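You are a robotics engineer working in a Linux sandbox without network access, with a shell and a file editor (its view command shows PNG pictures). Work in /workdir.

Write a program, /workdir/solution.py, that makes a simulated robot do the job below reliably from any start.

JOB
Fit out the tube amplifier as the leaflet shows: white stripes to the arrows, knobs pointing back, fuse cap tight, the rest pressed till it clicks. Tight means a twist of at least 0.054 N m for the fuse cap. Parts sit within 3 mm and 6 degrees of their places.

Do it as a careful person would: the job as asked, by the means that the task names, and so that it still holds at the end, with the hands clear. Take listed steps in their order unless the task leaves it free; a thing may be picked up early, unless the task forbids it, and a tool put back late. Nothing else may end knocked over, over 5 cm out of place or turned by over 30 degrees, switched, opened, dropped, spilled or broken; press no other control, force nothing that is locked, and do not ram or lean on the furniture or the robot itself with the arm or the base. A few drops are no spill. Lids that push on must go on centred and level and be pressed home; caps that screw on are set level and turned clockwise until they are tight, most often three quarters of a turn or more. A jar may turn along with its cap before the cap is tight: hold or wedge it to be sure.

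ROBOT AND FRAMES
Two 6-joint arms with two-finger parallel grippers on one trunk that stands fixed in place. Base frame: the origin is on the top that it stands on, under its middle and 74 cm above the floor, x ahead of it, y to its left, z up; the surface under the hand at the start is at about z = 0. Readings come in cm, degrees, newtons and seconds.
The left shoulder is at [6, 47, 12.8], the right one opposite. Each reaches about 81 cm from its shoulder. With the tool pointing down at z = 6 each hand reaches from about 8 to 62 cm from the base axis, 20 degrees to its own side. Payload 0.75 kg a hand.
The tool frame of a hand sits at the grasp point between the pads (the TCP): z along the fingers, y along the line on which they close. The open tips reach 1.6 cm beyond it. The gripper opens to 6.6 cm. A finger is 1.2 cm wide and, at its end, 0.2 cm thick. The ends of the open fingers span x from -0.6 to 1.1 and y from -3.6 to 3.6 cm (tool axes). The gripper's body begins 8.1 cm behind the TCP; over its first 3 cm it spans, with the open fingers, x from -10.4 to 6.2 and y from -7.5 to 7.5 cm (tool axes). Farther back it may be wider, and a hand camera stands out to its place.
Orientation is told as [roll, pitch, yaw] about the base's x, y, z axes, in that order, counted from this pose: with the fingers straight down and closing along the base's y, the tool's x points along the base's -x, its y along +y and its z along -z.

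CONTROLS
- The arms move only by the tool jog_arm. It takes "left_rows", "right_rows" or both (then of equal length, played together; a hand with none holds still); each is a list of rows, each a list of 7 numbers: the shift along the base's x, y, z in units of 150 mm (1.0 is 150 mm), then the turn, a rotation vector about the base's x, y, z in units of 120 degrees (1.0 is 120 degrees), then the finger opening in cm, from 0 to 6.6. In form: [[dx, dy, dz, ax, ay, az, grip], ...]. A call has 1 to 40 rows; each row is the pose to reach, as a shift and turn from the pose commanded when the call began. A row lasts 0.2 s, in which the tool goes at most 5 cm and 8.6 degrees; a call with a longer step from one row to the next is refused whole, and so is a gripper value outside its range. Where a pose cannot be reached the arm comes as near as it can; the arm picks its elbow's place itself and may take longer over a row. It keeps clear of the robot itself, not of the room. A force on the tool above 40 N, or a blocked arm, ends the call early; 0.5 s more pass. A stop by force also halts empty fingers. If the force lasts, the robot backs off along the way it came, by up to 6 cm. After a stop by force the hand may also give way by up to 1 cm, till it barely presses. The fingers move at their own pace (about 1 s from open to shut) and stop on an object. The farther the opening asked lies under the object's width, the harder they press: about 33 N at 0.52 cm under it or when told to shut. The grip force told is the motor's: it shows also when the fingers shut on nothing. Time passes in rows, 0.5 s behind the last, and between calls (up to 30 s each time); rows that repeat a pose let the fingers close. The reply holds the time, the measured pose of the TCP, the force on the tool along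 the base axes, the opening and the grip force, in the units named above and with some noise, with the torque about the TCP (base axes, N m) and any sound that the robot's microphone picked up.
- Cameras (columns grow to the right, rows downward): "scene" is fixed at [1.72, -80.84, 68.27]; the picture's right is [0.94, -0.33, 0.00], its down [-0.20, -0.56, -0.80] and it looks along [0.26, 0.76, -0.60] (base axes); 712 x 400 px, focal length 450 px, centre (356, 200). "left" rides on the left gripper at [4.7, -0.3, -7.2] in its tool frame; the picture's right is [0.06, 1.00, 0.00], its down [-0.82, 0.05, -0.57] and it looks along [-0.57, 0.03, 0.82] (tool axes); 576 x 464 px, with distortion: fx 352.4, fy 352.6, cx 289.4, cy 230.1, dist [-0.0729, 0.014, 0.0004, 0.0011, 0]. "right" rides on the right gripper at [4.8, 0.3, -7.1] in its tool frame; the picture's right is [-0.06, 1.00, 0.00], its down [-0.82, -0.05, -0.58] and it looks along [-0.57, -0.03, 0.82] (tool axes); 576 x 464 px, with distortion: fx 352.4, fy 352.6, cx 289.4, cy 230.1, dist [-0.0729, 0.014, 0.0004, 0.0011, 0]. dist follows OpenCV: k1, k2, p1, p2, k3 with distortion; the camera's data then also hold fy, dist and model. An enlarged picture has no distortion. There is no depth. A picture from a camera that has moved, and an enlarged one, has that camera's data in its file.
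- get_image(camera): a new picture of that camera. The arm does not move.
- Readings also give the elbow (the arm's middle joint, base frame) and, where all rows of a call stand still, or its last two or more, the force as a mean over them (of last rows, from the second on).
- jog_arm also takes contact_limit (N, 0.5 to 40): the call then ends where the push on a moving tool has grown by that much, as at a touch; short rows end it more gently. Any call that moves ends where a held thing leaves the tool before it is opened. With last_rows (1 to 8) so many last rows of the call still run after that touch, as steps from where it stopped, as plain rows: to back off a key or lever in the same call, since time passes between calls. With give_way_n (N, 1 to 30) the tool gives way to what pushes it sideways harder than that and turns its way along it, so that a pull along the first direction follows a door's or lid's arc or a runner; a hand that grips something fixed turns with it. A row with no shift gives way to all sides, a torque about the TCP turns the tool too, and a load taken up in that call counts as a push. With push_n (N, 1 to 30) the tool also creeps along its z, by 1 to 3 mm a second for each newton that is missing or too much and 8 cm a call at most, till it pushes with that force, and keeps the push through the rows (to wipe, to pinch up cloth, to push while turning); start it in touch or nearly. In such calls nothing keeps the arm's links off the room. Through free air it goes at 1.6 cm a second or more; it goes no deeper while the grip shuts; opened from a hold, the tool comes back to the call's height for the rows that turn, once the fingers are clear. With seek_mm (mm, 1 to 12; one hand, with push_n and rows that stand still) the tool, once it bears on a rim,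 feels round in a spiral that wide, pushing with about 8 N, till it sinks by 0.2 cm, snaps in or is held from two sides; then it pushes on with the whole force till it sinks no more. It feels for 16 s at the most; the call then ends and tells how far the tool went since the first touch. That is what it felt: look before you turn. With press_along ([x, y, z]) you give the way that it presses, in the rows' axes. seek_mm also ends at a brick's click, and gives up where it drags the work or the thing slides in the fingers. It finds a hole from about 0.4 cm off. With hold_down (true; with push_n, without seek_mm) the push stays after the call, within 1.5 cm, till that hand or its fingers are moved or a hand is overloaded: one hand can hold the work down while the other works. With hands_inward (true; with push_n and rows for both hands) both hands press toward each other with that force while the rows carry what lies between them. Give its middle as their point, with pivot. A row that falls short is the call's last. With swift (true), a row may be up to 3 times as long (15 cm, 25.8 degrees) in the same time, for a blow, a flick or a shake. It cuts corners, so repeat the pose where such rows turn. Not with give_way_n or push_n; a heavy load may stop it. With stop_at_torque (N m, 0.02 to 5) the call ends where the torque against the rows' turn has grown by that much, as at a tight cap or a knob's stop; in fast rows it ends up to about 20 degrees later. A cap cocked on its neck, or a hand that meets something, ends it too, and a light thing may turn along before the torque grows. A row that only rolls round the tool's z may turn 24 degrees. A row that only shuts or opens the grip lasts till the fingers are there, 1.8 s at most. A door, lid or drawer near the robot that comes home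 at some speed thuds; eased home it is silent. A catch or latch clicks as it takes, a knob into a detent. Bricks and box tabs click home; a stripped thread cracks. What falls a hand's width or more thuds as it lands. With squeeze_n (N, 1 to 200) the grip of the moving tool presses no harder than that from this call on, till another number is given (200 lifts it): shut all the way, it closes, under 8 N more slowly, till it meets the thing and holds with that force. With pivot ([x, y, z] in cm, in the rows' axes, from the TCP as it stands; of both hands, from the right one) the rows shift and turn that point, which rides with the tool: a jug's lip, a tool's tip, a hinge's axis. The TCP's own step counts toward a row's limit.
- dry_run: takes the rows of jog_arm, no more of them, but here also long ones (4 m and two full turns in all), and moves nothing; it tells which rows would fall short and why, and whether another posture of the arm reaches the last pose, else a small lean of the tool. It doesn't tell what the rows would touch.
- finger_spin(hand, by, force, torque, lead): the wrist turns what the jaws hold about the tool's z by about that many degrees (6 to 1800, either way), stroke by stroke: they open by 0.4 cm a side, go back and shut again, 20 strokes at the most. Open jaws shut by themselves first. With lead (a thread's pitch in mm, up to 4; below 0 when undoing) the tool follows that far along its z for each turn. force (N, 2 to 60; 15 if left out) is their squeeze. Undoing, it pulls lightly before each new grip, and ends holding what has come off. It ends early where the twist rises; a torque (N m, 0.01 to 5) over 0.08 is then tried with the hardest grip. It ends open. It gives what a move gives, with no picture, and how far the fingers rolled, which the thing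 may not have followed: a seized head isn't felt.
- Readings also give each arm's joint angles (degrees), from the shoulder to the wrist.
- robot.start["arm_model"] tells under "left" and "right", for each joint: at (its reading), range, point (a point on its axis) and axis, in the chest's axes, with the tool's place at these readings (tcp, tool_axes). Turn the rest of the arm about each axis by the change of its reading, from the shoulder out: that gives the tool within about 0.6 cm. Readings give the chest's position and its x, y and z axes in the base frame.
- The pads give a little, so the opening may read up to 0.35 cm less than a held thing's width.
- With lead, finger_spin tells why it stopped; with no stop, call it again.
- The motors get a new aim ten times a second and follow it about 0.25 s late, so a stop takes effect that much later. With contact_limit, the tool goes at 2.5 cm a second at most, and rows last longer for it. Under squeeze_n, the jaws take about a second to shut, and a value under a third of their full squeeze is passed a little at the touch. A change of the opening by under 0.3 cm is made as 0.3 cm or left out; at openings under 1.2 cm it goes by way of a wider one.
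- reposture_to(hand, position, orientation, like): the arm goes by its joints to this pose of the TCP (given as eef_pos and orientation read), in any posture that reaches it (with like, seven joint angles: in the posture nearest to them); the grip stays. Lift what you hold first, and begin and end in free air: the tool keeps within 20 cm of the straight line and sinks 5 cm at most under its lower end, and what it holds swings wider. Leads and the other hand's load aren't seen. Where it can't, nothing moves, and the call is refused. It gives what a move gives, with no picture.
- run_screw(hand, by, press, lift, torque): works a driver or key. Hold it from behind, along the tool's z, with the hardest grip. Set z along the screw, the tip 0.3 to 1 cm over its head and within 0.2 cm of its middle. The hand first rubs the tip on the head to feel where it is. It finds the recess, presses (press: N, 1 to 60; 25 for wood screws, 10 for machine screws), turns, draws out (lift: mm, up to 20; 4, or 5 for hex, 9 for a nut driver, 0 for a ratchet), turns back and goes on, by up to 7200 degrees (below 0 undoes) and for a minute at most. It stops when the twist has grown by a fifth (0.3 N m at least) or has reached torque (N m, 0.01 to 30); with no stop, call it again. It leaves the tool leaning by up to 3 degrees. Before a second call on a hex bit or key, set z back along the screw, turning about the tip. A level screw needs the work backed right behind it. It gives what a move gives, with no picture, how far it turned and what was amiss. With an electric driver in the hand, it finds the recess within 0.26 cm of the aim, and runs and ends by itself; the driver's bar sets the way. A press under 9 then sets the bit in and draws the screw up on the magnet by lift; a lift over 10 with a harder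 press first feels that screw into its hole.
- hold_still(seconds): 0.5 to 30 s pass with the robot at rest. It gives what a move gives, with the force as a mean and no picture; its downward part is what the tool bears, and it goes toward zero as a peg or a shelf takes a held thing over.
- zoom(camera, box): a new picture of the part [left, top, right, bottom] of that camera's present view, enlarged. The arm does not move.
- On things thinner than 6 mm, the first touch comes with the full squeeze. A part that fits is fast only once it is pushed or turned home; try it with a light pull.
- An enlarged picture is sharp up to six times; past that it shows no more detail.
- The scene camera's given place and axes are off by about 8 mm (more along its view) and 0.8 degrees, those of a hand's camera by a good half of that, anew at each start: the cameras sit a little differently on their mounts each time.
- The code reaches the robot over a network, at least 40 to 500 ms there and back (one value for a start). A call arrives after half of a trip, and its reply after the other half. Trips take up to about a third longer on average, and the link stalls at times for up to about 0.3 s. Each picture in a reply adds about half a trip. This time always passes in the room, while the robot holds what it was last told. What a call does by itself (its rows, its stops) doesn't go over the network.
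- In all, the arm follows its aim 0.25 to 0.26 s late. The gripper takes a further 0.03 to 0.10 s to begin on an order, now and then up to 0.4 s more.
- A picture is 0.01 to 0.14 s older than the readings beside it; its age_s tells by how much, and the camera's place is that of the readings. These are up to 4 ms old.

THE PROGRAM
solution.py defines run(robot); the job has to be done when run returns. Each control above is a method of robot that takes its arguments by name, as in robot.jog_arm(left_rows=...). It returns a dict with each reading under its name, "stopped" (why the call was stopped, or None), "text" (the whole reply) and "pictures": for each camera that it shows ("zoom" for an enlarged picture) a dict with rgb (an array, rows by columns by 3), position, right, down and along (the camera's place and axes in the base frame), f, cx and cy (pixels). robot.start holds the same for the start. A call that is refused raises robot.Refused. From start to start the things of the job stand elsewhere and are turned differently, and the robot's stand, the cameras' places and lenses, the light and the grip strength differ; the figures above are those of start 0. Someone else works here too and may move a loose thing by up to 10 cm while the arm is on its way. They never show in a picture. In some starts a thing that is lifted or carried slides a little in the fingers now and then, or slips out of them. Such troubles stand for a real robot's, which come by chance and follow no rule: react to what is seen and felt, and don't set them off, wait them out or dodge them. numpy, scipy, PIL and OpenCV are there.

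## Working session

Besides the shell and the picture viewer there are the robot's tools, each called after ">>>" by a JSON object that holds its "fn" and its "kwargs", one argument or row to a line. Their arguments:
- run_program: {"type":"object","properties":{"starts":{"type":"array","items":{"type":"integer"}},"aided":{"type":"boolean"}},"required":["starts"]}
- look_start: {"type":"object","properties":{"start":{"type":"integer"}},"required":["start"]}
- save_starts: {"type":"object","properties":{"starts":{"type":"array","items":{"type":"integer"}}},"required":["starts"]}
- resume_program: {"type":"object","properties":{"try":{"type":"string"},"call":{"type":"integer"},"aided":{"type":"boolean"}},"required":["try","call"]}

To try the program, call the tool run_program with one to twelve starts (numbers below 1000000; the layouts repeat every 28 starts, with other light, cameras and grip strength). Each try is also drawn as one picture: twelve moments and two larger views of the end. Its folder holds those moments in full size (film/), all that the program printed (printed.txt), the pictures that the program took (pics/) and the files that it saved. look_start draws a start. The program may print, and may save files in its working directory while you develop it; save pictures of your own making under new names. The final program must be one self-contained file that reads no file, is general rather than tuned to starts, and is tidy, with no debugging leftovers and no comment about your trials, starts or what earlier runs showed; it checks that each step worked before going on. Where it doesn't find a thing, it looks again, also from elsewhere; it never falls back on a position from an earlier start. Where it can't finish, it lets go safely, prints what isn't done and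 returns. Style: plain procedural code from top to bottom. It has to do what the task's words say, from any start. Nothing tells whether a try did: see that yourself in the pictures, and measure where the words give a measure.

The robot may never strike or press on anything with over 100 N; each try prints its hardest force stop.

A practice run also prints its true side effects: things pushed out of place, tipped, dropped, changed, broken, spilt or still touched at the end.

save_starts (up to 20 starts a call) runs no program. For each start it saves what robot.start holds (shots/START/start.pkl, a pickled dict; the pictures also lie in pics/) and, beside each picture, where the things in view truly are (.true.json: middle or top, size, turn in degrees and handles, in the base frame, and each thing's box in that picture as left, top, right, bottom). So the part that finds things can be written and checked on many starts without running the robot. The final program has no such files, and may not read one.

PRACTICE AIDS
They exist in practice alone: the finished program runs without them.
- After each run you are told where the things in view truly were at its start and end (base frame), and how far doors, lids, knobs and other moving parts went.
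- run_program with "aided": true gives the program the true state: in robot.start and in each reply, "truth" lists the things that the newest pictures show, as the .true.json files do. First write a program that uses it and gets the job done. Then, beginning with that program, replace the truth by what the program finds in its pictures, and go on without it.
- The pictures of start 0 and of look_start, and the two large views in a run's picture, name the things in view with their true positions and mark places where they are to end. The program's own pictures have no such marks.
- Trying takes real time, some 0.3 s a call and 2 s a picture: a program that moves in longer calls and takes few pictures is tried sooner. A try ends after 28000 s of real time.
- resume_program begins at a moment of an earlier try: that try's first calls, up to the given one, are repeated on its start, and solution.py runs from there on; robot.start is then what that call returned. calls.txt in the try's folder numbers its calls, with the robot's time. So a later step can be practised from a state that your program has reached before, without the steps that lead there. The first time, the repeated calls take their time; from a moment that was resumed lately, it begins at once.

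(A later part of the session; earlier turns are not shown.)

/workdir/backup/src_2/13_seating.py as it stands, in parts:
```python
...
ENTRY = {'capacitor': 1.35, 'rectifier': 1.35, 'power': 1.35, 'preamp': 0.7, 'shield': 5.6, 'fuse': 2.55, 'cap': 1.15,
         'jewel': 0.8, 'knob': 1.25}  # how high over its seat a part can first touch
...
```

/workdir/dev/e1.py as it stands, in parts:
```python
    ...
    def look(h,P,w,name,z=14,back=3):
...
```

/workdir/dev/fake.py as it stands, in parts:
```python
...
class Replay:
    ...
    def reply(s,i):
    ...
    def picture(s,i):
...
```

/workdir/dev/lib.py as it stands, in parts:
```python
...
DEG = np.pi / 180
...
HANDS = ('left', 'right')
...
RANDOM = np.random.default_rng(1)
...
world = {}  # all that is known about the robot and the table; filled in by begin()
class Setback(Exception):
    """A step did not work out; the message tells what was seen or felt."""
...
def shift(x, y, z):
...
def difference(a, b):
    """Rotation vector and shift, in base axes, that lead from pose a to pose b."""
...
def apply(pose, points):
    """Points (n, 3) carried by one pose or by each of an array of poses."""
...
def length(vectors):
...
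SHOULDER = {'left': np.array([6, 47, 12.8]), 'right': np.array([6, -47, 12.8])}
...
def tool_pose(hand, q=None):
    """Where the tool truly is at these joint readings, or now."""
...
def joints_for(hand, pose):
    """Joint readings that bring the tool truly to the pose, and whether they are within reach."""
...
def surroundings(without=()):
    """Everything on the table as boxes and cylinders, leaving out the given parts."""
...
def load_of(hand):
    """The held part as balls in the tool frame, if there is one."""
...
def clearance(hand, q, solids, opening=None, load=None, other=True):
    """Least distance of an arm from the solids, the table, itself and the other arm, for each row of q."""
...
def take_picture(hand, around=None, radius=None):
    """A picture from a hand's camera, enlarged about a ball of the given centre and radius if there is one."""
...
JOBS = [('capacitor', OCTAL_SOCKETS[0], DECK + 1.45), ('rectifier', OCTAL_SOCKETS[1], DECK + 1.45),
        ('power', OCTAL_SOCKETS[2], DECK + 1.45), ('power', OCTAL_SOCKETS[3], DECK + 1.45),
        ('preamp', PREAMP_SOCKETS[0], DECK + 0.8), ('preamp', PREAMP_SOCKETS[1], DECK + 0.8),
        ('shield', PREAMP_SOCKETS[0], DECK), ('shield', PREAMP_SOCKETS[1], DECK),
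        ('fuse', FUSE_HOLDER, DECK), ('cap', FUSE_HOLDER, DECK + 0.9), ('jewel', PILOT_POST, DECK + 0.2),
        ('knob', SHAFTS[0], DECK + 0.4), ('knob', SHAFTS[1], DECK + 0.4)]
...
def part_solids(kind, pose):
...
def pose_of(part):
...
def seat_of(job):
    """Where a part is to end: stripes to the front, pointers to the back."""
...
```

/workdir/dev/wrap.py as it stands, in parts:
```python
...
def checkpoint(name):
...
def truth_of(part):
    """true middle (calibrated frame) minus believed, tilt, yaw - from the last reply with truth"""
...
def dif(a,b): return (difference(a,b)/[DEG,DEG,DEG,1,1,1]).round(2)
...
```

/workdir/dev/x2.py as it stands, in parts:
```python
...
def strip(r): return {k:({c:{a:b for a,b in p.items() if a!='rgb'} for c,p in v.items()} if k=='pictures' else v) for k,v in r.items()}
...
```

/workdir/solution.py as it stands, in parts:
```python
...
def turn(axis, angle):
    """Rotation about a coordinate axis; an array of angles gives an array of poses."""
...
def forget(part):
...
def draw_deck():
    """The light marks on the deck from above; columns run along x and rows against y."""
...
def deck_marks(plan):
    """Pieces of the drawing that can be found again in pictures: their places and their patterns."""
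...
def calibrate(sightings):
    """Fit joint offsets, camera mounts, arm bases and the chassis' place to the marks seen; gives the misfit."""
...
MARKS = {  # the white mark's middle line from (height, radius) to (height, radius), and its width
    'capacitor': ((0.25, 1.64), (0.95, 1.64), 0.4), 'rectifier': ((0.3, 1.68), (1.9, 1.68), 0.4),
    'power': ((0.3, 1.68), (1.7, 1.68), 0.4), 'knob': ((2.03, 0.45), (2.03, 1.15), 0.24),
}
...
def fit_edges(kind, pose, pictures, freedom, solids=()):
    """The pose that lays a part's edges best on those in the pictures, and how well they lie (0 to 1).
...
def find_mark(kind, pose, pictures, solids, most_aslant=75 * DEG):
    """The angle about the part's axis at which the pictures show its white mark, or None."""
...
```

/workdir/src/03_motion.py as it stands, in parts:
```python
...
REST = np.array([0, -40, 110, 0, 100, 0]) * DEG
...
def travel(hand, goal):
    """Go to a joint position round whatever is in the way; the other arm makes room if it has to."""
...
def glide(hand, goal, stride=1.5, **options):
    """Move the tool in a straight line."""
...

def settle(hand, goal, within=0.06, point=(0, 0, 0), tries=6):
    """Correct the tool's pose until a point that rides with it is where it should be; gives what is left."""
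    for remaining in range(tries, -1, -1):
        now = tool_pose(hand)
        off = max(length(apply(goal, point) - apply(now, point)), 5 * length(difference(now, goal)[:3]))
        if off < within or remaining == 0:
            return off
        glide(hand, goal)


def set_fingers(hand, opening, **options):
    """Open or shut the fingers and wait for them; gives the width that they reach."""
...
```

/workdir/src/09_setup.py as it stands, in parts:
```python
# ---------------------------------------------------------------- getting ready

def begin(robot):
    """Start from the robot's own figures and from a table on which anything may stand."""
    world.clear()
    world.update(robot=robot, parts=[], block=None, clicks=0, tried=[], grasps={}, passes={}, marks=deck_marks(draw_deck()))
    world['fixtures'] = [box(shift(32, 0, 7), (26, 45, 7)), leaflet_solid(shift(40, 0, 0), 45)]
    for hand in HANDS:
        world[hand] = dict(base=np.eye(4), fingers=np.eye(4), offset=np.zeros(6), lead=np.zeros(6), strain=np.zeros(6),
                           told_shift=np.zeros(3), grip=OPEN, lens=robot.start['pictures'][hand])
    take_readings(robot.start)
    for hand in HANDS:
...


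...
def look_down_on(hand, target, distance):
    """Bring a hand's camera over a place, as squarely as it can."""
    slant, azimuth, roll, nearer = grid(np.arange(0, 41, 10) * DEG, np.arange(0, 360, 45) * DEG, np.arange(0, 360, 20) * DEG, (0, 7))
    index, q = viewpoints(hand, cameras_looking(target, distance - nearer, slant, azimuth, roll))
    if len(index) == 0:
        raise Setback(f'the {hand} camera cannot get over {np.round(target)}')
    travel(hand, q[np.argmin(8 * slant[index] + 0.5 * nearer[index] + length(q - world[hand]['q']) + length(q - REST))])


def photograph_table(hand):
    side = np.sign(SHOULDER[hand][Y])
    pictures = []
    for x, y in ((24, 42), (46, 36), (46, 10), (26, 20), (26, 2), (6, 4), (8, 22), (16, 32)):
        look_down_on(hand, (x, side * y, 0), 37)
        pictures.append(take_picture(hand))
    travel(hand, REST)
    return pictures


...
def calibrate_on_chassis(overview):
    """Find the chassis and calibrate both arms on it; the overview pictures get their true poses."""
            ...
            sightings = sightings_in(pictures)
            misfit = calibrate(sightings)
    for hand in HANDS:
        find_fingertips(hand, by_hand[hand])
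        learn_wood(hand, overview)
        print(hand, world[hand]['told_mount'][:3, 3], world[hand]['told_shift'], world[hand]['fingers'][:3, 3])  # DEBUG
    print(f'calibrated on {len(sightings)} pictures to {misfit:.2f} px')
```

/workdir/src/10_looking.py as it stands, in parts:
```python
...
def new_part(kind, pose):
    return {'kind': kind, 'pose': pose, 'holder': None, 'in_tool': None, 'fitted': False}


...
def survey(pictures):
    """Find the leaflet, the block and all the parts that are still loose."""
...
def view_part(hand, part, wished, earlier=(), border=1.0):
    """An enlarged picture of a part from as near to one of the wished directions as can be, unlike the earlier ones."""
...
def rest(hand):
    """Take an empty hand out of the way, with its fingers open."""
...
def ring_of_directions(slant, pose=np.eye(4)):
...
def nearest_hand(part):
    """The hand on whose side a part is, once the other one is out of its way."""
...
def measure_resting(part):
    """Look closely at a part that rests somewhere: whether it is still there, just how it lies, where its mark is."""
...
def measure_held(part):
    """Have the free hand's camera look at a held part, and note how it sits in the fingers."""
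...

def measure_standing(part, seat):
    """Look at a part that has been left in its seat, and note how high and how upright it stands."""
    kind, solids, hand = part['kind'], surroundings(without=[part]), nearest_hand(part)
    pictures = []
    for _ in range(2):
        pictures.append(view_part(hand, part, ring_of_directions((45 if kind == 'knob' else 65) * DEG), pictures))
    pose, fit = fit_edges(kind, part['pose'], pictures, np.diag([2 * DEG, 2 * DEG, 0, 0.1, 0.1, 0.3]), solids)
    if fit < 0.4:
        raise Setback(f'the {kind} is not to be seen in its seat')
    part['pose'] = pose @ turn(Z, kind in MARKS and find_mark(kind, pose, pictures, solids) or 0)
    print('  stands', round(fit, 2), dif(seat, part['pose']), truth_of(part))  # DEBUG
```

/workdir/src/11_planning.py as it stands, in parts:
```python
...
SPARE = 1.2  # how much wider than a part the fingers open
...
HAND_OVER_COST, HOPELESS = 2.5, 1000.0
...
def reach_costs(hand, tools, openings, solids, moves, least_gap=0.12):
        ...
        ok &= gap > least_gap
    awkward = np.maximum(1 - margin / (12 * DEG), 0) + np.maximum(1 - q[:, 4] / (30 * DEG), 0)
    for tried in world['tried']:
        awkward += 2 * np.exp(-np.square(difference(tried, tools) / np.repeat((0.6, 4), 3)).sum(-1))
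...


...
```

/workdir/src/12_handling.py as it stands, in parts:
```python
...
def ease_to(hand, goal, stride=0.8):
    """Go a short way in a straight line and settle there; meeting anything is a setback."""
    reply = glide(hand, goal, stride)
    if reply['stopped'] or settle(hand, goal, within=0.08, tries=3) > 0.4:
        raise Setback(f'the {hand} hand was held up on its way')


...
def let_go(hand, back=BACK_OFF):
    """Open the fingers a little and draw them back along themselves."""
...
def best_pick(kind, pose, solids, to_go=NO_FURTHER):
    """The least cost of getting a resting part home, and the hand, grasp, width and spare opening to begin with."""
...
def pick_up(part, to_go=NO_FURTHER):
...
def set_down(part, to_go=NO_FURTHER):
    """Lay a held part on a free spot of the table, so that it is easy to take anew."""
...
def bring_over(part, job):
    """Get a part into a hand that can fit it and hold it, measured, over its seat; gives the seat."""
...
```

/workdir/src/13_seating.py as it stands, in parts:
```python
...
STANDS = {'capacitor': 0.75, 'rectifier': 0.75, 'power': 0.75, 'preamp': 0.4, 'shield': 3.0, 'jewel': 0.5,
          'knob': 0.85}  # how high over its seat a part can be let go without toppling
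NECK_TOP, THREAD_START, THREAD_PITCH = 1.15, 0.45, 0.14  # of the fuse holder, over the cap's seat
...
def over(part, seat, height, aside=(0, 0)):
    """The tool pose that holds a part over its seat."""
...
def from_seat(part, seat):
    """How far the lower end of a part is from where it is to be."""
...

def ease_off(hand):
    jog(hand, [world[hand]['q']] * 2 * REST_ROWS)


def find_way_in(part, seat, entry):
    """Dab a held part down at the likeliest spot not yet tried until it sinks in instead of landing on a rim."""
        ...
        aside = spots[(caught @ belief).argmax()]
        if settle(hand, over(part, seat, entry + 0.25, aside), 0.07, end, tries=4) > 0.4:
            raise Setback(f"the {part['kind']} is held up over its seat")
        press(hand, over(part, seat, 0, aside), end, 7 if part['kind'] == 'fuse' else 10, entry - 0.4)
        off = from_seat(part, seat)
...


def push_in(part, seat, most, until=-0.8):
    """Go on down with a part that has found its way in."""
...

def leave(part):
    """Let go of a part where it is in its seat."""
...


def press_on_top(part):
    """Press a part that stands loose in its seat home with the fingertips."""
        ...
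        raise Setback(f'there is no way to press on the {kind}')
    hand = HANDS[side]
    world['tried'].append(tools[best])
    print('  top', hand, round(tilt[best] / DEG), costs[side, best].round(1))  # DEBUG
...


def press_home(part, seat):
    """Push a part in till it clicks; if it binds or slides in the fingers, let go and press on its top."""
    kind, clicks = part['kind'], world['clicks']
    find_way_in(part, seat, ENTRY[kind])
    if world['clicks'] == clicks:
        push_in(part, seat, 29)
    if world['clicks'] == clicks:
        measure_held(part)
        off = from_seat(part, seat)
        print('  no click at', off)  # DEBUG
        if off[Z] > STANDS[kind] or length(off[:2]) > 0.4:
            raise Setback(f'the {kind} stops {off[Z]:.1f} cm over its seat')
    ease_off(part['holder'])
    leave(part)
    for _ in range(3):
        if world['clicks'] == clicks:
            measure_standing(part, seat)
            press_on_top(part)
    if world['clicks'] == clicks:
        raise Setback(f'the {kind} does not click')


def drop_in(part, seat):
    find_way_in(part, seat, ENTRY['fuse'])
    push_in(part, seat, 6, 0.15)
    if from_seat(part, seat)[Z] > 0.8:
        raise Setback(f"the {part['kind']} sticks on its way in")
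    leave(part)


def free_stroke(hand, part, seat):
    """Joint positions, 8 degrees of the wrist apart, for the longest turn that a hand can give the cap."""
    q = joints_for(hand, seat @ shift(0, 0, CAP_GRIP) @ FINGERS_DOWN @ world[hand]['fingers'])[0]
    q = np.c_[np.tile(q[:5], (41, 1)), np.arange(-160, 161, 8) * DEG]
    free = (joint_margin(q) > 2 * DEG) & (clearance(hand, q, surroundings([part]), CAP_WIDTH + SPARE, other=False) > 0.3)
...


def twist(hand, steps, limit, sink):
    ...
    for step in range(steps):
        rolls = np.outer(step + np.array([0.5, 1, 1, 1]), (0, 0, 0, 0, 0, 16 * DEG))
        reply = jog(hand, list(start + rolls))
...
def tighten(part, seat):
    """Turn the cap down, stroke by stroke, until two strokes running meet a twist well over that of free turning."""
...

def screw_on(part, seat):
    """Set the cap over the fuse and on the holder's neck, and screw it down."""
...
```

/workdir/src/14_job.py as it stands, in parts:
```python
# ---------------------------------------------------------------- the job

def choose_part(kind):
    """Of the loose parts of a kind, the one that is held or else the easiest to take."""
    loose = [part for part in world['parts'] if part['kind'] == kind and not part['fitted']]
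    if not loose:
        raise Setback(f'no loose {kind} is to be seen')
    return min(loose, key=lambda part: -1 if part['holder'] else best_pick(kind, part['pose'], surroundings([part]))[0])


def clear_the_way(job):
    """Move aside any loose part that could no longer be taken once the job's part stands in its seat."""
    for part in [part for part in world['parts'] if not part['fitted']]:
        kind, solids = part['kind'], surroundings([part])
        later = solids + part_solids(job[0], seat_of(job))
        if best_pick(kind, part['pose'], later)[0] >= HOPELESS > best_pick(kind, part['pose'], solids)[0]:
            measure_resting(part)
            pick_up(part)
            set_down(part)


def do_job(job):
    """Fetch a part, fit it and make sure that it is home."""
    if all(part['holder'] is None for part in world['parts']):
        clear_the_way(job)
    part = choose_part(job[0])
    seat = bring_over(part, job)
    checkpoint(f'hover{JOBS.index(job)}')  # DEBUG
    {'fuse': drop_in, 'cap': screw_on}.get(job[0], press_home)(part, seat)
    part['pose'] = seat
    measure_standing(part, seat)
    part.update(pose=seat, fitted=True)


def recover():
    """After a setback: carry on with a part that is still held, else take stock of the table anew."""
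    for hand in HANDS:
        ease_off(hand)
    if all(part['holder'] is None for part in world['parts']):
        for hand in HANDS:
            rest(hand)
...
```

```bash
cd /workdir; cp -r src backup/src_4; python3 - <<'E'
import re
def sub(f,a,b,n=1):
    s=open('src/'+f).read(); assert s.count(a)>=1,(f,a); 
    if n: assert s.count(a)==n,(f,a,s.count(a))
    open('src/'+f,'w').write(s.replace(a,b))
sub('03_motion.py','''def settle(hand, goal, within=0.06, point=(0, 0, 0), tries=6):
    """Correct the tool's pose until a point that rides with it is where it should be; gives what is left."""
    for remaining in range(tries, -1, -1):
        now = tool_pose(hand)
        off = max(length(apply(goal, point) - apply(now, point)), 5 * length(difference(now, goal)[:3]))
        if off < within or remaining == 0:
            return off
        glide(hand, goal)
''','''def settle(hand, goal, point=(0, 0, 0)):
    """Correct the tool's pose till a point that rides with it is near enough, asking less with each try."""
    for enough in (0.07, 0.08, 0.11, 0.16, 0.24, 0.33, 0.45):
        now = tool_pose(hand)
        if max(length(apply(goal, point) - apply(now, point)), 5 * length(difference(now, goal)[:3])) < enough:
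            return
        if length(world[hand]['force']) > 20 or glide(hand, goal)['stopped']:
            break
    raise Setback(f'the {hand} hand is held up on its way')
''')
sub('12_handling.py','''    reply = glide(hand, goal, stride)
    if reply['stopped'] or settle(hand, goal, within=0.08, tries=3) > 0.4:
        raise Setback(f'the {hand} hand was held up on its way')
''','''    if glide(hand, goal, stride)['stopped']:
        raise Setback(f'the {hand} hand was stopped on its way')
    settle(hand, goal)
''')
sub('13_seating.py','''        if settle(hand, over(part, seat, entry + 0.25, aside), 0.07, end, tries=4) > 0.4:
            raise Setback(f"the {part['kind']} is held up over its seat")
''','''        settle(hand, over(part, seat, entry + 0.25, aside), end)
''')
sub('13_seating.py','np.array([0.5, 1, 1, 1])','np.array([1 / 3, 2 / 3, 1, 1, 1])')
sub('11_planning.py','''    awkward = np.maximum(1 - margin / (12 * DEG), 0) + np.maximum(1 - q[:, 4] / (30 * DEG), 0)
''','''    awkward = np.maximum(1 - np.c_[margin, q[:, 2] - 30 * DEG, q[:, 4]] / np.radians((12, 25, 30)), 0).sum(1)
''')
# parts that stand in their seats carry their job
sub('10_looking.py',"'in_tool': None, 'fitted': False}","'in_tool': None, 'job': None, 'clicked': False}")
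sub('10_looking.py',"part['fitted']","part['job']",0)
s=open('src/13_seating.py').read()
a=s.index('def leave(part):'); b=s.index('def press_on_top')
s=s[:a]+s[b:]
a=s.index('def press_home(part, seat):'); b=s.index('def free_stroke')
s=s[:a]+'''def press_home(part, seat):
    """Push a held part in till it clicks, or at least till it stands by itself."""
    kind, clicks = part['kind'], world['clicks']
    find_way_in(part, seat, ENTRY[kind])
    if world['clicks'] == clicks:
        push_in(part, seat, 29)
    if world['clicks'] == clicks:
        measure_held(part)
        off = from_seat(part, seat)
        print('  no click at', off)  # DEBUG
        if off[Z] > STANDS[kind] or length(off[:2]) > 0.4:
            raise Setback(f'the {kind} stops {off[Z]:.1f} cm over its seat')
    ease_off(part['holder'])
    part['clicked'] = world['clicks'] > clicks


def drop_in(part, seat):
    """Lower the fuse into its holder."""
    find_way_in(part, seat, ENTRY['fuse'])
    push_in(part, seat, 6, 0.15)
    if from_seat(part, seat)[Z] > 0.8:
        raise Setback('the fuse sticks on its way in')


def set_on(part, seat):
    """Set the cap over the fuse and on the holder's neck."""
    for entry in (ENTRY['cap'], NECK_TOP):
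        find_way_in(part, seat, entry)
    push_in(part, seat, 5, THREAD_START - 0.1)
    if from_seat(part, seat)[Z] > THREAD_START + 0.3:
        raise Setback('the cap sticks on the neck')


'''+s[b:]
a=s.index('def screw_on(part, seat):')
s=s[:a]
open('src/13_seating.py','w').write(s)
sub('13_seating.py','''    hand = HANDS[side]
''','''    hand, clicks = HANDS[side], world['clicks']
''')
sub('13_seating.py','''    ease_off(hand)
    glide(hand, shift(0, 0, 3) @ tools[best])
''','''    ease_off(hand)
    part['clicked'] = world['clicks'] > clicks
    glide(hand, shift(0, 0, 3) @ tools[best])
''')
open('src/14_job.py','w').write('''# ---------------------------------------------------------------- the job

ATTEMPTS = 5


def loose_parts():
    return [part for part in world['parts'] if part['job'] is None]


def held_parts():
    return [part for part in world['parts'] if part['holder'] is not None]


def choose_part(kind):
    """Of the loose parts of a kind, the one that is held or else the easiest to take."""
    loose = [part for part in loose_parts() if part['kind'] == kind]
    if not loose:
        raise Setback(f'no loose {kind} is to be seen')
    return min(loose, key=lambda part: -1 if part['holder'] else best_pick(kind, part['pose'], surroundings([part]))[0])


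def clear_the_way(job):
    """Move aside any loose part that could no longer be taken once the job's part stands in its seat."""
    for part in loose_parts():
        kind, solids = part['kind'], surroundings([part])
        later = solids + part_solids(job[0], seat_of(job))
        if best_pick(kind, part['pose'], later)[0] >= HOPELESS > best_pick(kind, part['pose'], solids)[0]:
            print('  clearing', kind)  # DEBUG
            measure_resting(part)
            pick_up(part)
            set_down(part)


def put_in(job):
    """Fetch a part for a job and leave it in its seat."""
    for part in held_parts():
        if part['kind'] != job[0]:
            set_down(part)
    if not held_parts():
        clear_the_way(job)
    part = choose_part(job[0])
    seat = bring_over(part, job)
    checkpoint(f'hover{JOBS.index(job)}')  # DEBUG
    {'fuse': drop_in, 'cap': set_on}.get(job[0], press_home)(part, seat)
    hand = part['holder']
    part.update(holder=None, pose=seat if part['clicked'] or job[0] == 'fuse' else pose_of(part), job=job)
    let_go(hand, 3)
    return part


def make_fast(part):
    """Get a part that stands in its seat all the way home, and make sure of it."""
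    kind, seat = part['kind'], seat_of(part['job'])
    if kind == 'cap':
        tighten(part, seat)
        part['pose'] = seat
    if kind in ('fuse', 'cap'):
        measure_standing(part, seat)
        if from_seat(part, seat)[Z] > 0.3:
            raise Setback(f'the {kind} stands too high')
    for _ in range(3 if kind in STANDS else 0):
        if not part['clicked']:
            measure_standing(part, seat)
            press_on_top(part)
    if kind in STANDS and not part['clicked']:
        raise Setback(f'the {kind} does not click')
    if kind == 'knob':
        part['pose'] = seat
        measure_standing(part, seat)
    part['pose'] = seat


def do_job(job):
    make_fast(next((part for part in world['parts'] if part['job'] == job), None) or put_in(job))


def come_free():
    """Take the push off both hands and draw them away from whatever they were working on."""
    for hand in HANDS:
        ease_off(hand)
        holding = load_of(hand) is not None
        if not holding and world[hand]['grip'] == 0:
            set_fingers(hand, world[hand]['width'] + SPARE, squeeze_n=200)
        moves = shift(0, 0, np.array([7, 4, 2])) @ tool_pose(hand) if holding else tool_pose(hand) @ shift(0, 0, np.array([-4, -2]))
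        q, ok = joints_for(hand, moves)
        gaps = clearance(hand, np.vstack([world[hand]['q'], q]), surroundings(), load=load_of(hand))
        if gaps[0] < 1.5 and (ok & (gaps[1:] > gaps[0])).any():
            glide(hand, moves[np.argmax(np.where(ok, gaps[1:], -9))], stride=0.8)


def recover(job, setbacks):
    """Try on with a part that is still held, or set it down to begin afresh; else take stock of the table."""
    come_free()
    if held_parts():
        if setbacks % 2 == 0:
            set_down(held_parts()[0])
    elif all(part['job'] != job for part in world['parts']):
        survey(photograph_table(scatter=6))


def get_ready(setbacks):
    overview = photograph_table(scatter=6 if setbacks else 0)
    if world['chassis'] is None or setbacks:
        calibrate_on_chassis(overview)
    survey(overview)


def persist(name, step):
    """Take a step, again after each setback; tells whether it has worked."""
    for setbacks in range(ATTEMPTS):
        print('==', name, setbacks)  # DEBUG
        try:
            step(setbacks)
            return True
        except (Setback, world['robot'].Refused) as setback:
            print(f'{name}: {setback}')
    return False


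def finish(setbacks):
    come_free()
    for part in held_parts():
        set_down(part)
    for hand in HANDS:
        rest(hand)


def run(robot):
    begin(robot)
    left_to_do = list(JOBS)

    def next_job(setbacks):
        if setbacks:
            recover(left_to_do[0], setbacks)
        do_job(left_to_do[0])

    if persist('getting ready', get_ready):
        checkpoint('job0')  # DEBUG
        while left_to_do and persist(left_to_do[0][0], next_job):
            left_to_do.pop(0)
            world['tried'] = []
            checkpoint(f'job{len(JOBS) - len(left_to_do)}')  # DEBUG
    persist('letting go', finish)
    print('Not done: ' + ', '.join(kind for kind, _, _ in left_to_do) if left_to_do else 'All parts are fitted.')
''')
sub('09_setup.py','''def photograph_table(hand):
    side = np.sign(SHOULDER[hand][Y])
    pictures = []
    for x, y in ((24, 42), (46, 36), (46, 10), (26, 20), (26, 2), (6, 4), (8, 22), (16, 32)):
        look_down_on(hand, (x, side * y, 0), 37)
        pictures.append(take_picture(hand))
    travel(hand, REST)
    return pictures
''','''def photograph_table(scatter):
    """Pictures of the whole table from above; `scatter` moves the viewpoints about, for another look."""
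    pictures = []
    for hand in HANDS:
        rest(hand)
    for hand, side in zip(HANDS, (1, -1)):
        for x, y in OVERVIEW + RANDOM.uniform(-scatter, scatter, OVERVIEW.shape):
            if look_down_on(hand, (x, side * y, 0), 37):
                pictures.append(take_picture(hand))
        rest(hand)
    return pictures
''')
sub('09_setup.py','''    """Bring a hand's camera over a place, as squarely as it can."""''','''    """Bring a hand's camera over a place, as squarely as it can; tells whether it could."""''')
sub('09_setup.py','''    if len(index) == 0:
        raise Setback(f'the {hand} camera cannot get over {np.round(target)}')
    travel(hand, q[np.argmin(8 * slant[index] + 0.5 * nearer[index] + length(q - world[hand]['q']) + length(q - REST))])
''','''    if len(index) > 0:
        travel(hand, q[np.argmin(8 * slant[index] + 0.5 * nearer[index] + length(q - world[hand]['q']) + length(q - REST))])
    return len(index) > 0
''')
sub('09_setup.py','''# ---------------------------------------------------------------- getting ready

''','''# ---------------------------------------------------------------- getting ready

OVERVIEW = np.array([(24, 42), (46, 36), (46, 10), (26, 20), (26, 2), (6, 4), (8, 22), (16, 32)])  # the left camera's aims


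''')
sub('09_setup.py',"parts=[], block=None,","parts=[], chassis=None, block=None,")
E
grep -n "fitted" src/*.py dev/wrap.py dev/data.py dev/truthworld.py | cut -c1-160
```

```text
src/10_looking.py:11:def fitted_solids():
src/10_looking.py:18:    return robot_stand() + chassis_solids(world['chassis']) + fitted_solids() + [leaflet]
src/10_looking.py:24:    views = [weigh_colours(picture, robot_stand() + chassis_solids(world['chassis']) + fitted_solids()) for picture in pictures]
src/14_job.py:144:    print('Not done: ' + ', '.join(kind for kind, _, _ in left_to_do) if left_to_do else 'All parts are fitted.')
```

```bash
cd /workdir; cat > dev/ed.py <<'E'
def sub(f,a,b,n=1):
    p='/workdir/src/'+f; s=open(p).read(); assert s.count(a)>=1,(f,a)
    if n: assert s.count(a)==n,(f,a,s.count(a))
    open(p,'w').write(s.replace(a,b))
def redef(f,name,new):
    """replace a top-level function"""
    import re
    p='/workdir/src/'+f; s=open(p).read(); a=s.index('def '+name+'('); m=re.search(r'\n\n\n(?=\S)|\n*\Z',s[a:]); b=a+m.start()
    open(p,'w').write(s[:a]+new.strip('\n')+s[b:] if new.strip() else s[:a]+s[b:].lstrip('\n'))
E
cd dev; python3 - <<'E'
from ed import *
redef('14_job.py','get_ready','''
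def get_ready(setbacks):
    if setbacks:
        come_free()
    overview = photograph_table(scatter=6 if setbacks else 0)
    if not world['calibrated']:
        calibrate_on_chassis(overview)
    survey(overview)
''')
sub('09_setup.py',"parts=[], chassis=None, block=None, clicks=0, tried=[], grasps={}, passes={}, marks=deck_marks(draw_deck()))","parts=[], calibrated=False, block=None, clicks=0, tried=[], grasps={}, passes={})\n    world['marks'] = deck_marks(draw_deck())")
sub('09_setup.py','''            misfit = calibrate(sightings)
''','''            misfit = calibrate(sightings)
    if misfit > 0.8 or min(sum(picture['hand'] == hand for picture, _, _ in sightings) for hand in HANDS) < 6:
        raise Setback('the pictures of the chassis do not fit together')
    world['calibrated'] = True
''')
redef('10_looking.py','measure_standing','''
def measure_standing(part, seat):
    """Look at a part that has been left in its seat, and note how high and how upright it stands."""
    kind, solids, hand = part['kind'], surroundings(without=[part]), nearest_hand(part)
    wished, pictures = ring_of_directions((45 if kind == 'knob' else 65) * DEG), []
    for _ in range(4):
        pictures.append(view_part(hand, part, wished, pictures))
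        pose, fit = fit_edges(kind, part['pose'], pictures[-2:], np.diag([2 * DEG, 2 * DEG, 0, 0.1, 0.1, 0.3]), solids)
        if fit > 0.4 and len(pictures) > 1:
            break
    else:
        forget(part)
        raise Setback(f'the {kind} is not to be seen in its seat')
    part['pose'] = pose @ turn(Z, kind in MARKS and find_mark(kind, pose, pictures, solids) or 0)
    print('  stands', round(fit, 2), dif(seat, part['pose']), truth_of(part))  # DEBUG
''')
E
cd ..; sed -i "s/    for p in world\['parts'\]:\n        if p\['holder'\]/X/" dev/wrap.py; dev/build.sh -; tail -c 300 src/10_looking.py | cat -A | tail -5; tail -c 200 src/13_seating.py | cat -A | tail -5; python3 -m pyflakes solution.py 2>&1 | head
```

```text
2321 solution.py
        raise Setback(f'the {kind} is not to be seen in its seat')$
    part['pose'] = pose @ turn(Z, kind in MARKS and find_mark(kind, pose, pictures, solids) or 0)$
    print('  stands', round(fit, 2), dif(seat, part['pose']), truth_of(part))  # DEBUG$
$
$
    glide(hand, shift(0, 0, 3) @ tool_pose(hand))$
    if stiff < 2:$
        raise Setback('the cap does not get tight')$
$
$
python3.13: No module named pyflakes
```

>>> {"fn": "run_program", "kwargs": {
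  "starts": [28,31,34,39],
  "aided": true
}}

```text
start 28: the program ran to its end; ended at 3635 s after 1668 calls; force stops 0; side effects: none; picture: runs/038_start28/film.png
truly, at the start (base frame, cm): amplifier chassis middle [26.2, -7.9, 5.9], turned -90.0 degrees; filter capacitor middle [3.2, 14.8, 1.8], turned 171.0 degrees; brown-based rectifier tube middle [29.6, 37.3, 2.1], turned -75.0 degrees; black-based power tube middle [44.5, 12.7, 1.6], turned 1.0 degrees; black-based power tube middle [43.8, -3.6, 1.6], turned -173.0 degrees; small preamp tube middle [23.8, 42.3, 1.0], turned 7.0 degrees; tube shield middle [27.4, -33.0, 1.4], turned 84.0 degrees; tube shield middle [37.3, -44.6, 1.4], turned -74.0 degrees; fuse cap middle [18.7, -37.1, 1.4], turned 50.0 degrees; pilot lamp jewel middle [4.3, -12.3, 0.9], turned 55.0 degrees; pointer knob middle [41.9, -19.4, 1.0], turned 128.0 degrees; pointer knob middle [17.4, -30.4, 1.0], turned -108.0 degrees; drilled tube block middle [29.0, 24.5, 1.0], turned -90.0 degrees; amplifier leaflet middle [59.9, -2.6, 13.3], turned -89.0 degrees
truly, at the end (base frame, cm): amplifier chassis middle [26.2, -7.9, 5.9], turned -90.0 degrees; glass fuse middle [19.3, -19.0, 6.8], turned 0.0 degrees; filter capacitor middle [32.9, -18.0, 9.5], turned -90.0 degrees; brown-based rectifier tube middle [25.9, -20.7, 11.3], turned -89.0 degrees; black-based power tube middle [26.0, -7.5, 10.1], turned -90.0 degrees; black-based power tube middle [25.9, -13.9, 10.1], turned -90.0 degrees; tube shield middle [26.0, -1.1, 8.2], turned 45.0 degrees; tube shield middle [26.0, 4.9, 8.2], turned -166.0 degrees; fuse cap middle [19.3, -19.1, 7.4], turned 46.0 degrees; pilot lamp jewel middle [19.3, -11.9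, 6.4], turned -90.0 degrees; pointer knob middle [19.6, -3.9, 6.6], turned -90.0 degrees; pointer knob middle [19.6, 3.6, 6.6], turned -90.0 degrees; drilled tube block middle [29.0, 24.5, 1.0], turned -90.0 degrees
0.41  0.18  0.86]
   1.08:-0(0.16) 1.10:-0 0.98:1 0.88:4 0.88:7 0.88:8 0.87:9 0.88:14 
     dab [-0.12  0.2 ] [-0.03  0.22  0.88]
jewel: the jewel does not find its way in
== jewel 2
  set down [ 7.2 12.2  0. ] 1.0
  held 0.57 None [ 0.07  3.26  0.05  0.03 -0.06  0.52] [ 0.22  0.3  -0.6 ] t135 y-145
   0.86:-0(0.11) 0.57:9(0.11) 
  rest fit 0.56 [ 0.34 -0.18 -0.02] t135 y-141
  pick left h0.9/t135/a0 1.2 5.6
  relook 0.62 [ 0.15 -0.31  0.01]
  held 0.62 None [ 0.78 -0.22 -0.22  0.04  0.01 -0.17] [ 0.11 -0.06 -0.06] t103 y-168
  pass right h1.0/t0/a90 4.3 [46. -8. 21.]
  relook 0.68 [ 0.08 -0.03  0.03]
  hover right 0.7 [ 70.   9. 105.  -3.  66.  83.]
  held 0.59 None [ 4.28 11.96 -0.41 -0.17 -0.04  0.12] [-0.01  0.12  0.01] t43 y-135
  hover right 1.5 [ 76.   4. 113. -15.  55.  49.]
  held 0.68 None [-3.72  4.41 -0.27 -0.01 -0.08  0.02] [-0.04  0.15  0.02] t31 y-90
checkpoint hover10 call 1505
   1.08:1 1.08:4 0.84:4(0.16) 0.76:17(0.12) 
     dab [-0. -0.] [-0.09  0.07  0.76]
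   1.01:1(0.13) 0.75:4 0.60:3(0.23) 0.50:4(0.27) 0.39:6(0.29) 
     dab [ 0.04 -0.  ] [0.29 0.15 0.39]
  [1525 jog_arm] None heard: snap
   0.39:6 0.12:2 0.00:13 -0.01:16 -0.03:18 -0.20:19 -0.20:20 -0.20:26 CLICK
  [1526 jog_arm] None heard: pop
checkpoint job11 call 1529
== knob 0
  rest fit 0.83 [-0.11  0.13  0.  ] t0 y-108
  pick right h1.4/t0/a180 1.2 0.8
  relook 0.85 [-0.07 -0.05  0.03]
  hover right 0.3 [  76.   37.   58.   -3.   85. -107.]
  held 0.85 0.4 [-0.02 -0.73 -0.16  0.09  0.04  0.11] [0.21 0.1  0.01] t0 y-90
checkpoint hover11 call 1567
   1.28:-0 1.02:1 0.64:1 
     dab [-0. -0.] [-0.01  0.01  0.64]
  [1581 jog_arm] None heard: snap
   0.64:1 0.30:1 0.18:6 0.17:6 0.16:7 0.17:12 0.16:15 0.16:15 0.16:21 0.08:25 CLICK
  stands 0.85 [-0.43 -0.56 -0.59  0.    0.02  0.02] [ 0.11  0.07 -0.02] t0 y-90
checkpoint job12 call 1594
== knob 0
  rest fit 0.85 [-0.1  -0.01 -0.06] t0 y128
  pick right h1.4/t0/a180 1.2 0.8
  relook 0.83 [-0.02  0.05 -0.01]
  hover right 0.3 [  74.   22.   84.   -3.   74. -109.]
  held 0.83 -0.8 [-0.04 -3.02 -0.03  0.05  0.04 -0.08] [0.14 0.09 0.01] t1 y-90
checkpoint hover12 call 1634
   1.28:-2(0.11) 1.16:-0(0.14) 0.81:1 0.51:-1 
     dab [-0. -0.] [-0.02 -0.02  0.51]
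  [1650 jog_arm] None heard: snap
   0.51:-1 0.18:4 0.13:9 0.10:12 0.10:14 0.09:16 0.06:22 0.05:22 0.04:23 -0.01:26 CLICK
  stands 0.84 [-0.08 -1.15  0.95 -0.    0.01  0.05] [ 0.12  0.09 -0.05] t0 y-90
checkpoint job13 call 1664
== letting go 0
All parts are fitted.
calls 1669 cpu 132

start 31: the program ran to its end; ended at 2837 s after 1163 calls; force stops 0; side effects: none; picture: runs/038_start31/film.png
truly, at the start (base frame, cm): amplifier chassis middle [33.3, -12.3, 5.9], turned -179.0 degrees; glass fuse middle [26.5, 19.5, 2.0], turned -90.0 degrees; filter capacitor middle [55.4, 11.8, 1.8], turned -40.0 degrees; brown-based rectifier tube middle [43.7, 4.7, 2.1], turned 92.0 degrees; black-based power tube middle [23.4, 5.6, 1.6], turned 39.0 degrees; black-based power tube middle [47.5, 25.3, 1.6], turned 16.0 degrees; small preamp tube middle [24.7, 31.5, 1.0], turned 67.0 degrees; small preamp tube middle [32.3, 29.9, 1.0], turned 14.0 degrees; tube shield middle [29.4, -36.5, 1.4], turned 141.0 degrees; tube shield middle [34.9, -27.8, 1.4], turned 12.0 degrees; fuse cap middle [49.3, -45.1, 1.4], turned -161.0 degrees; pilot lamp jewel middle [36.8, -43.8, 0.9], turned -8.0 degrees; pointer knob middle [23.0, -27.3, 1.0], turned 12.0 degrees; pointer knob middle [44.7, -34.7, 1.0], turned -62.0 degrees; drilled tube block middle [34.0, 19.5, 1.0], turned -90.0 degrees; amplifier leaflet middle [65.9, -16.6, 13.3], turned -95.0 degrees
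truly, at the end (base frame, cm): amplifier chassis middle [33.3, -12.3, 5.9], turned -179.0 degrees; filter capacitor middle [23.4, -19.3, 9.5], turned -178.0 degrees; brown-based rectifier tube middle [20.5, -12.3, 11.3], turned -178.0 degrees; black-based power tube middle [33.7, -12.1, 10.1], turned -178.0 degrees; black-based power tube middle [27.3, -12.2, 10.1], turned -178.0 degrees; tube shield middle [40.1, -12.0, 8.2], turned -179.0 degrees; pilot lamp jewel middle [29.2, -5.6, 6.3], turned 163.0 degrees; pointer knob middle [44.7, -5.5, 6.6], turned 180.0 degrees; pointer knob middle [37.2, -5.6, 6.6], turned -179.0 degrees; drilled tube block middle [34.0, 19.5, 1.0], turned -90.0 degrees
2.9 -6.3 -9.7] [ 0.12 -0.1   0.25] t0 y22
  twist [0.06 0.05 0.05 0.08 0.07 0.05] [-1.9  4.3 -7.9] [ 0.12 -0.1   0.15] t0 y-73
  twist [0.04 0.03 0.06 0.07 0.05 0.06] [ 0.1  0.7 -4.6] [ 0.12 -0.1   0.15] t0 y-167
  twist [0.08 0.11 0.09 0.06 0.1  0.08] [ 2.8 -3.8 -6.3] [ 0.12 -0.1   0.05] t0 y97
  twist [0.08 0.02 0.07 0.05 0.02 0.02] [ 2.2  1.1 -0.1] [ 0.12 -0.1   0.05] t0 y13
  twist [0.05 0.03 0.05 0.08 0.12 0.07] [ 0.7 -3.3 -5.1] [ 0.12 -0.1   0.05] t0 y-83
  twist [0.07 0.04 0.06 0.03 0.07 0.07] [-3.2  7.9 -2.8] [ 0.12 -0.1  -0.05] t0 y179
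  twist [0.05 0.04 0.08 0.07 0.26] [-0.4  1.7 -6. ] [ 0.12 -0.1  -0.05] t0 y138
  twist [0.22] [0.1 1.6 5.4] [ 0.12 -0.1  -0.05] t0 y138
  stands 0.82 [-0.11  0.01 -0.    0.02  0.   -0.12] [ 0.1  -0.11  0.07] t0 y138
checkpoint job10 call 990
== jewel 0
  rest fit 0.86 [ 0.05 -0.06  0.02] t0 y-8
  pick right h1.0/t0/a150 1.2 1.6
  relook 0.88 [-0.03  0.03  0.  ]
  hover right 0.6 [ 61.  26.  78.  -2.  76. 107.]
  held 0.86 None [ 0.29 -0.02  0.13 -0.05  0.01  0.03] [ 0.08 -0.1   0.  ] t0 y163
checkpoint hover10 call 1019
   0.98:-0 0.84:0 0.58:2(0.12) 0.26:1 
     dab [-0. -0.] [-0.01  0.01  0.26]
  [1033 jog_arm] None heard: snap
   0.26:1 0.07:8 0.08:9 0.08:10 0.07:15 0.06:21 0.05:25 0.05:23 0.05:26 -0.03:28 CLICK
checkpoint job11 call 1037
== knob 0
  rest fit 0.82 [ 0.11 -0.17  0.03] t0 y12
  pick right h1.4/t0/a45 1.2 2.5
  relook 0.85 [-0.06 -0.03  0.03]
  hover right 1.8 [47. 52. 31. -2. 98. 93.]
  held 0.89 2.5 [ 0.12  0.   -0.15 -0.04  0.03  0.03] [ 0.08 -0.14 -0.04] t0 y-178
checkpoint hover11 call 1073
   0.98:0 0.61:-2 
     dab [-0. -0.] [ 0.   -0.04  0.61]
  [1090 jog_arm] None heard: snap
   0.61:-2 0.34:1 0.14:3 0.13:5 0.12:11 0.13:10 0.12:15 0.12:14 0.12:14 0.11:17 0.03:22 CLICK
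  stands 0.74 [-0.33  1.16 -0.85 -0.03 -0.   -0.02] [ 0.13 -0.1   0.02] t0 y180
checkpoint job12 call 1104
== knob 0
  rest fit 0.86 [ 0.13 -0.03 -0.03] t0 y-62
  pick right h1.4/t0/a0 1.2 0.8
  relook 0.86 [0.02 0.09 0.01]
  hover right 0.3 [ 53.  35.  61.  -2.  84. 144.]
  held 0.85 0.4 [ 0.83 -0.74 -0.05  0.02  0.03  0.03] [ 0.01 -0.09 -0.04] t1 y-179
checkpoint hover12 call 1130
   1.32:-0 1.31:-1(0.11) 0.97:0 0.50:2 
     dab [-0. -0.] [-0.    0.02  0.5 ]
  [1143 jog_arm] None heard: snap
   0.50:2 0.25:1 0.15:10 0.15:10 0.15:12 0.14:17 0.14:20 0.04:22 CLICK
  stands 0.77 [ 0.3   0.32  1.93  0.01 -0.01 -0.02] [ 0.1  -0.05  0.02] t0 y-179
checkpoint job13 call 1159
== letting go 0
All parts are fitted.
calls 1164 cpu 96

start 34: the program ran to its end; ended at 2150 s after 887 calls; force stops 0; side effects: none; picture: runs/038_start34/film.png
truly, at the start (base frame, cm): amplifier chassis middle [27.5, 2.0, 5.9], turned -90.0 degrees; filter capacitor middle [28.9, 33.1, 4.9], turned -90.0 degrees; brown-based rectifier tube middle [44.7, 37.1, 2.1], turned 16.0 degrees; black-based power tube middle [44.2, 13.7, 1.6], turned 82.0 degrees; black-based power tube middle [6.6, 22.8, 1.6], turned 135.0 degrees; small preamp tube middle [19.0, 39.5, 1.0], turned 167.0 degrees; small preamp tube middle [24.1, 40.8, 1.0], turned -146.0 degrees; tube shield middle [46.0, 5.5, 1.4], turned -172.0 degrees; tube shield middle [45.6, -12.4, 1.4], turned 99.0 degrees; pilot lamp jewel middle [22.9, -23.3, 0.9], turned -59.0 degrees; pointer knob middle [5.5, -9.6, 1.0], turned -32.0 degrees; pointer knob middle [29.4, -29.8, 1.0], turned 140.0 degrees; drilled tube block middle [29.0, 29.5, 1.0], turned -90.0 degrees; amplifier leaflet middle [61.5, -3.2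, 13.3], turned -87.0 degrees
truly, at the end (base frame, cm): amplifier chassis middle [27.4, 2.0, 5.9], turned -90.0 degrees; glass fuse middle [21.5, 29.5, 2.0], turned -90.0 degrees; filter capacitor middle [34.3, -8.0, 9.6], turned -88.0 degrees; brown-based rectifier tube middle [27.3, -10.8, 11.3], turned -90.0 degrees; black-based power tube middle [27.3, -4.0, 10.1], turned -89.0 degrees; black-based power tube middle [27.2, 2.4, 10.1], turned -90.0 degrees; small preamp tube middle [19.0, 39.5, 1.1], turned 167.0 degrees; small preamp tube middle [27.2, 14.8, 8.1], turned 164.0 degrees; tube shield middle [46.0, 5.5, 1.4], turned -172.0 degrees; tube shield middle [45.6, -12.4, 1.4], turned 99.0 degrees; pilot lamp jewel middle [22.9, -23.3, 0.9], turned -59.0 degrees; pointer knob middle [5.5, -9.6, 1.0], turned -32.0 degrees; pointer knob middle [29.4, -29.8, 1.0], turned 140.0 degrees; drilled tube block middle [29.0, 29.5, 1.0], turned -90.0 degrees
ow 1: the arm would meet the robot's body; short by 1.3 cm and 1.0 degrees)
  [811 jog_arm] None left hand out of reach, approached as far as the arm can: row 1 (row 1: the arm would meet the robot's body; short by 1.3 cm and 1.0 degrees)
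  [812 jog_arm] None left hand out of reach, approached as far as the arm can: row 1 (row 1: the arm would meet the robot's body; short by 1.2 cm and 1.0 degrees)
  [813 jog_arm] None left hand out of reach, approached as far as the arm can: row 1 (row 1: the arm would meet the robot's body; short by 1.2 cm and 1.0 degrees)
  [814 jog_arm] None left hand out of reach, approached as far as the arm can: row 1 (row 1: the arm would meet the robot's body; short by 1.3 cm and 1.0 degrees)
preamp: the left hand is held up on its way
== preamp 4
  [864 jog_arm] None left hand out of reach, approached as far as the arm can: row 7 (row 7: the arm would meet the robot's body; short by 0.6 cm and 3.0 degrees)
  rest fit 0.76 [0.16 0.05 0.03] t90 y167
  pick left h0.8/t45/a0 1.2 13.0
  relook 0.8 [ 0.06 -0.03  0.05]
  [873 jog_arm] None left hand out of reach, approached as far as the arm can: row 3 (row 3: the arm would meet the robot's body; short by 0.6 cm and 0.0 degrees)
  [874 jog_arm] None left hand out of reach, approached as far as the arm can: row 1 (row 1: the arm would meet the robot's body; short by 1.8 cm and 1.0 degrees)
  [875 jog_arm] None left hand out of reach, approached as far as the arm can: row 1 (row 1: the arm would meet the robot's body; short by 1.7 cm and 1.0 degrees)
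  [876 jog_arm] None left hand out of reach, approached as far as the arm can: row 1 (row 1: the arm would meet the robot's body; short by 1.7 cm and 1.0 degrees)
  [877 jog_arm] None left hand out of reach, approached as far as the arm can: row 1 (row 1: the arm would meet the robot's body; short by 1.7 cm and 1.0 degrees)
  [878 jog_arm] None left hand out of reach, approached as far as the arm can: row 1 (row 1: the arm would meet the robot's body; short by 1.6 cm and 1.0 degrees)
  [879 jog_arm] None left hand out of reach, approached as far as the arm can: row 1 (row 1: the arm would meet the robot's body; short by 1.6 cm and 1.0 degrees)
  [880 jog_arm] None left hand out of reach, approached as far as the arm can: row 1 (row 1: the arm would meet the robot's body; short by 1.6 cm and 1.0 degrees)
preamp: the left hand is held up on its way
== letting go 0
Not done: preamp, shield, shield, fuse, cap, jewel, knob, knob
calls 888 cpu 144

start 39: the program ran to its end; ended at 2400 s after 1070 calls; force stops 0; side effects: none; picture: runs/038_start39/film.png
truly, at the start (base frame, cm): amplifier chassis middle [23.2, -4.9, 5.9], turned 91.0 degrees; brown-based rectifier tube middle [11.3, 32.1, 2.1], turned 116.0 degrees; black-based power tube middle [21.0, 41.0, 1.6], turned 131.0 degrees; black-based power tube middle [16.3, 19.0, 1.6], turned 149.0 degrees; small preamp tube middle [42.0, 15.9, 1.0], turned 27.0 degrees; small preamp tube middle [22.1, 19.5, 4.1], turned -90.0 degrees; tube shield middle [40.9, -12.8, 1.4], turned 163.0 degrees; tube shield middle [32.2, -29.4, 1.4], turned -81.0 degrees; fuse cap middle [26.1, -37.8, 1.4], turned 145.0 degrees; pilot lamp jewel middle [47.8, -27.6, 0.9], turned 167.0 degrees; pointer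 knob middle [37.6, -3.1, 1.0], turned 153.0 degrees; pointer knob middle [18.1, -33.6, 1.0], turned -18.0 degrees; drilled tube block middle [29.0, 24.5, 1.0], turned -90.0 degrees; amplifier leaflet middle [58.0, -0.9, 13.3], turned -88.0 degrees
truly, at the end (base frame, cm): amplifier chassis middle [23.2, -4.9, 5.9], turned 91.0 degrees; glass fuse middle [21.5, 24.5, 2.0], turned -90.0 degrees; filter capacitor middle [16.2, 5.0, 9.5], turned 91.0 degrees; brown-based rectifier tube middle [23.3, 7.9, 11.3], turned 90.0 degrees; black-based power tube middle [23.4, 1.1, 10.1], turned 94.0 degrees; black-based power tube middle [23.4, -5.3, 10.1], turned 91.0 degrees; small preamp tube middle [23.6, -17.7, 8.1], turned -107.0 degrees; small preamp tube middle [21.6, -16.1, 6.3], turned 137.0 degrees; tube shield middle [40.9, -12.8, 1.4], turned 163.0 degrees; tube shield middle [32.2, -29.4, 1.4], turned -81.0 degrees; fuse cap middle [26.1, -37.8, 1.4], turned 145.0 degrees; pilot lamp jewel middle [47.8, -27.6, 0.9], turned 167.0 degrees; pointer knob middle [37.6, -3.1, 1.0], turned 153.0 degrees; pointer knob middle [18.1, -33.6, 1.0], turned -18.0 degrees; drilled tube block middle [29.0, 24.5, 1.0], turned -90.0 degrees
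.49:17 0.47:20(0.21) 0.43:18(0.16) 0.41:21 0.37:27(0.16) 0.26:24(0.30) 0.24:25(0.19) 0.16:27(0.23) -2.17:13(1.35) 
  stands 0.42 [ -2.98   4.24 165.41  -0.05  -0.02   0.01] [-0.81  0.4  -1.11] t90 y55
  top right 0 0.1
   0.65:0 0.19:1(0.11) -0.15:1(0.13) -0.46:1(0.11) -0.75:2(0.19) -1.10:1 -1.40:0 
preamp: the preamp does not click
== preamp 1
  stands 0.4 [ -3.15   4.86 165.4    0.    -0.11   0.38] [-0.86  0.48 -1.48] t90 y55
  top right 0 0.2
   0.74:-1 0.27:1(0.19) -0.24:1 -0.56:0(0.18) -0.98:1 -1.40:2 
preamp: the preamp is not to be seen in its seat
== preamp 2
  rest fit 0.74 [ 0.   -0.19 -0.06] t90 y27
  pick left h0.8/t90/a180 1.2 4.7
  relook 0.74 [0.02 0.01 0.03]
  held 0.75 None [ 1.05 -0.02 -0.52 -0.07 -0.06  0.02] [ 0.01 -0.06  0.01] t51 y95
  pass right h3.4/t15/a270 3.9 [24.  2. 20.]
  relook 0.8 [-0.04 -0.05 -0.03]
  hover right 0.8 [  56.    9.  100.    5.   84. -155.]
  held 0.73 None [-2.76  2.59 -0.76 -0.16 -0.09 -0.12] [-0.06 -0.07 -0.01] t3 y130
checkpoint hover4 call 796
   0.90:-0 0.68:2 0.52:10 0.52:12 
     dab [-0. -0.] [0.05 0.06 0.52]
   1.04:0 0.87:1 0.67:1 0.52:6(0.10) 0.52:5 0.52:9 0.52:18 
     dab [-0.04 -0.04] [0.04 0.02 0.52]
   0.96:-0 0.76:1 0.52:6 0.52:12 
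     dab [-0.04 -0.04] [-0.   -0.13  0.52]
   0.95:0 0.71:1(0.13) 0.52:7(0.10) 0.52:4 0.51:14 
     dab [-0.08 -0.  ] [-0.13  0.09  0.51]
   0.97:0(0.10) 0.75:1(0.13) 0.53:6 0.53:6 0.51:16 
     dab [-0.08 -0.04] [-0.09  0.01  0.51]
   1.02:-1 0.75:0 0.49:5(0.12) 0.48:2(0.15) 0.28:2(0.23) 
     dab [ 0.12 -0.08] [0.33 0.03 0.28]
   0.28:2 0.03:7(0.13) 0.03:7 0.03:10 0.03:14 0.03:16 0.03:22 0.03:26 0.02:31 
  held 0.62 None [  6.28 -11.27   0.19   0.86   0.44   0.21] [ 0.03 -0.07  0.03] t22 y132
  no click at [1.49 0.35 0.23]
preamp: the preamp stops 0.2 cm over its seat
== preamp 3
  hover right 1.0 [ 73.   4. 110. -26.  75. 111.]
  held 0.79 None [ 3.7   7.76 -0.56 -0.33  0.14 -0.01] [-0.01 -0.12  0.05] t9 y-108
checkpoint hover4 call 880
   1.01:1 0.78:1 0.50:2(0.12) 0.09:2 
     dab [-0. -0.] [-0.02  0.07  0.09]
  [887 jog_arm] None heard: snap
   0.09:2 0.07:10 0.07:9 -0.01:14 CLICK
checkpoint job5 call 891
== preamp 0
preamp: no loose preamp is to be seen
== preamp 1
preamp: no loose preamp is to be seen
== preamp 2
preamp: the preamp is no longer where it was seen
== preamp 3
preamp: no loose preamp is to be seen
== preamp 4
preamp: no loose preamp is to be seen
== letting go 0
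Not done: preamp, shield, shield, fuse, cap, jewel, knob, knob
calls 1071 cpu 138
```

```bash
free -m; ls /workdir/runs | tail -5
```

```text
               total        used        free      shared  buff/cache   available
Mem:            3984         338        3666          13         207        3646
Swap:              0           0           0
037_start5
038_start28
038_start31
038_start34
038_start39
```

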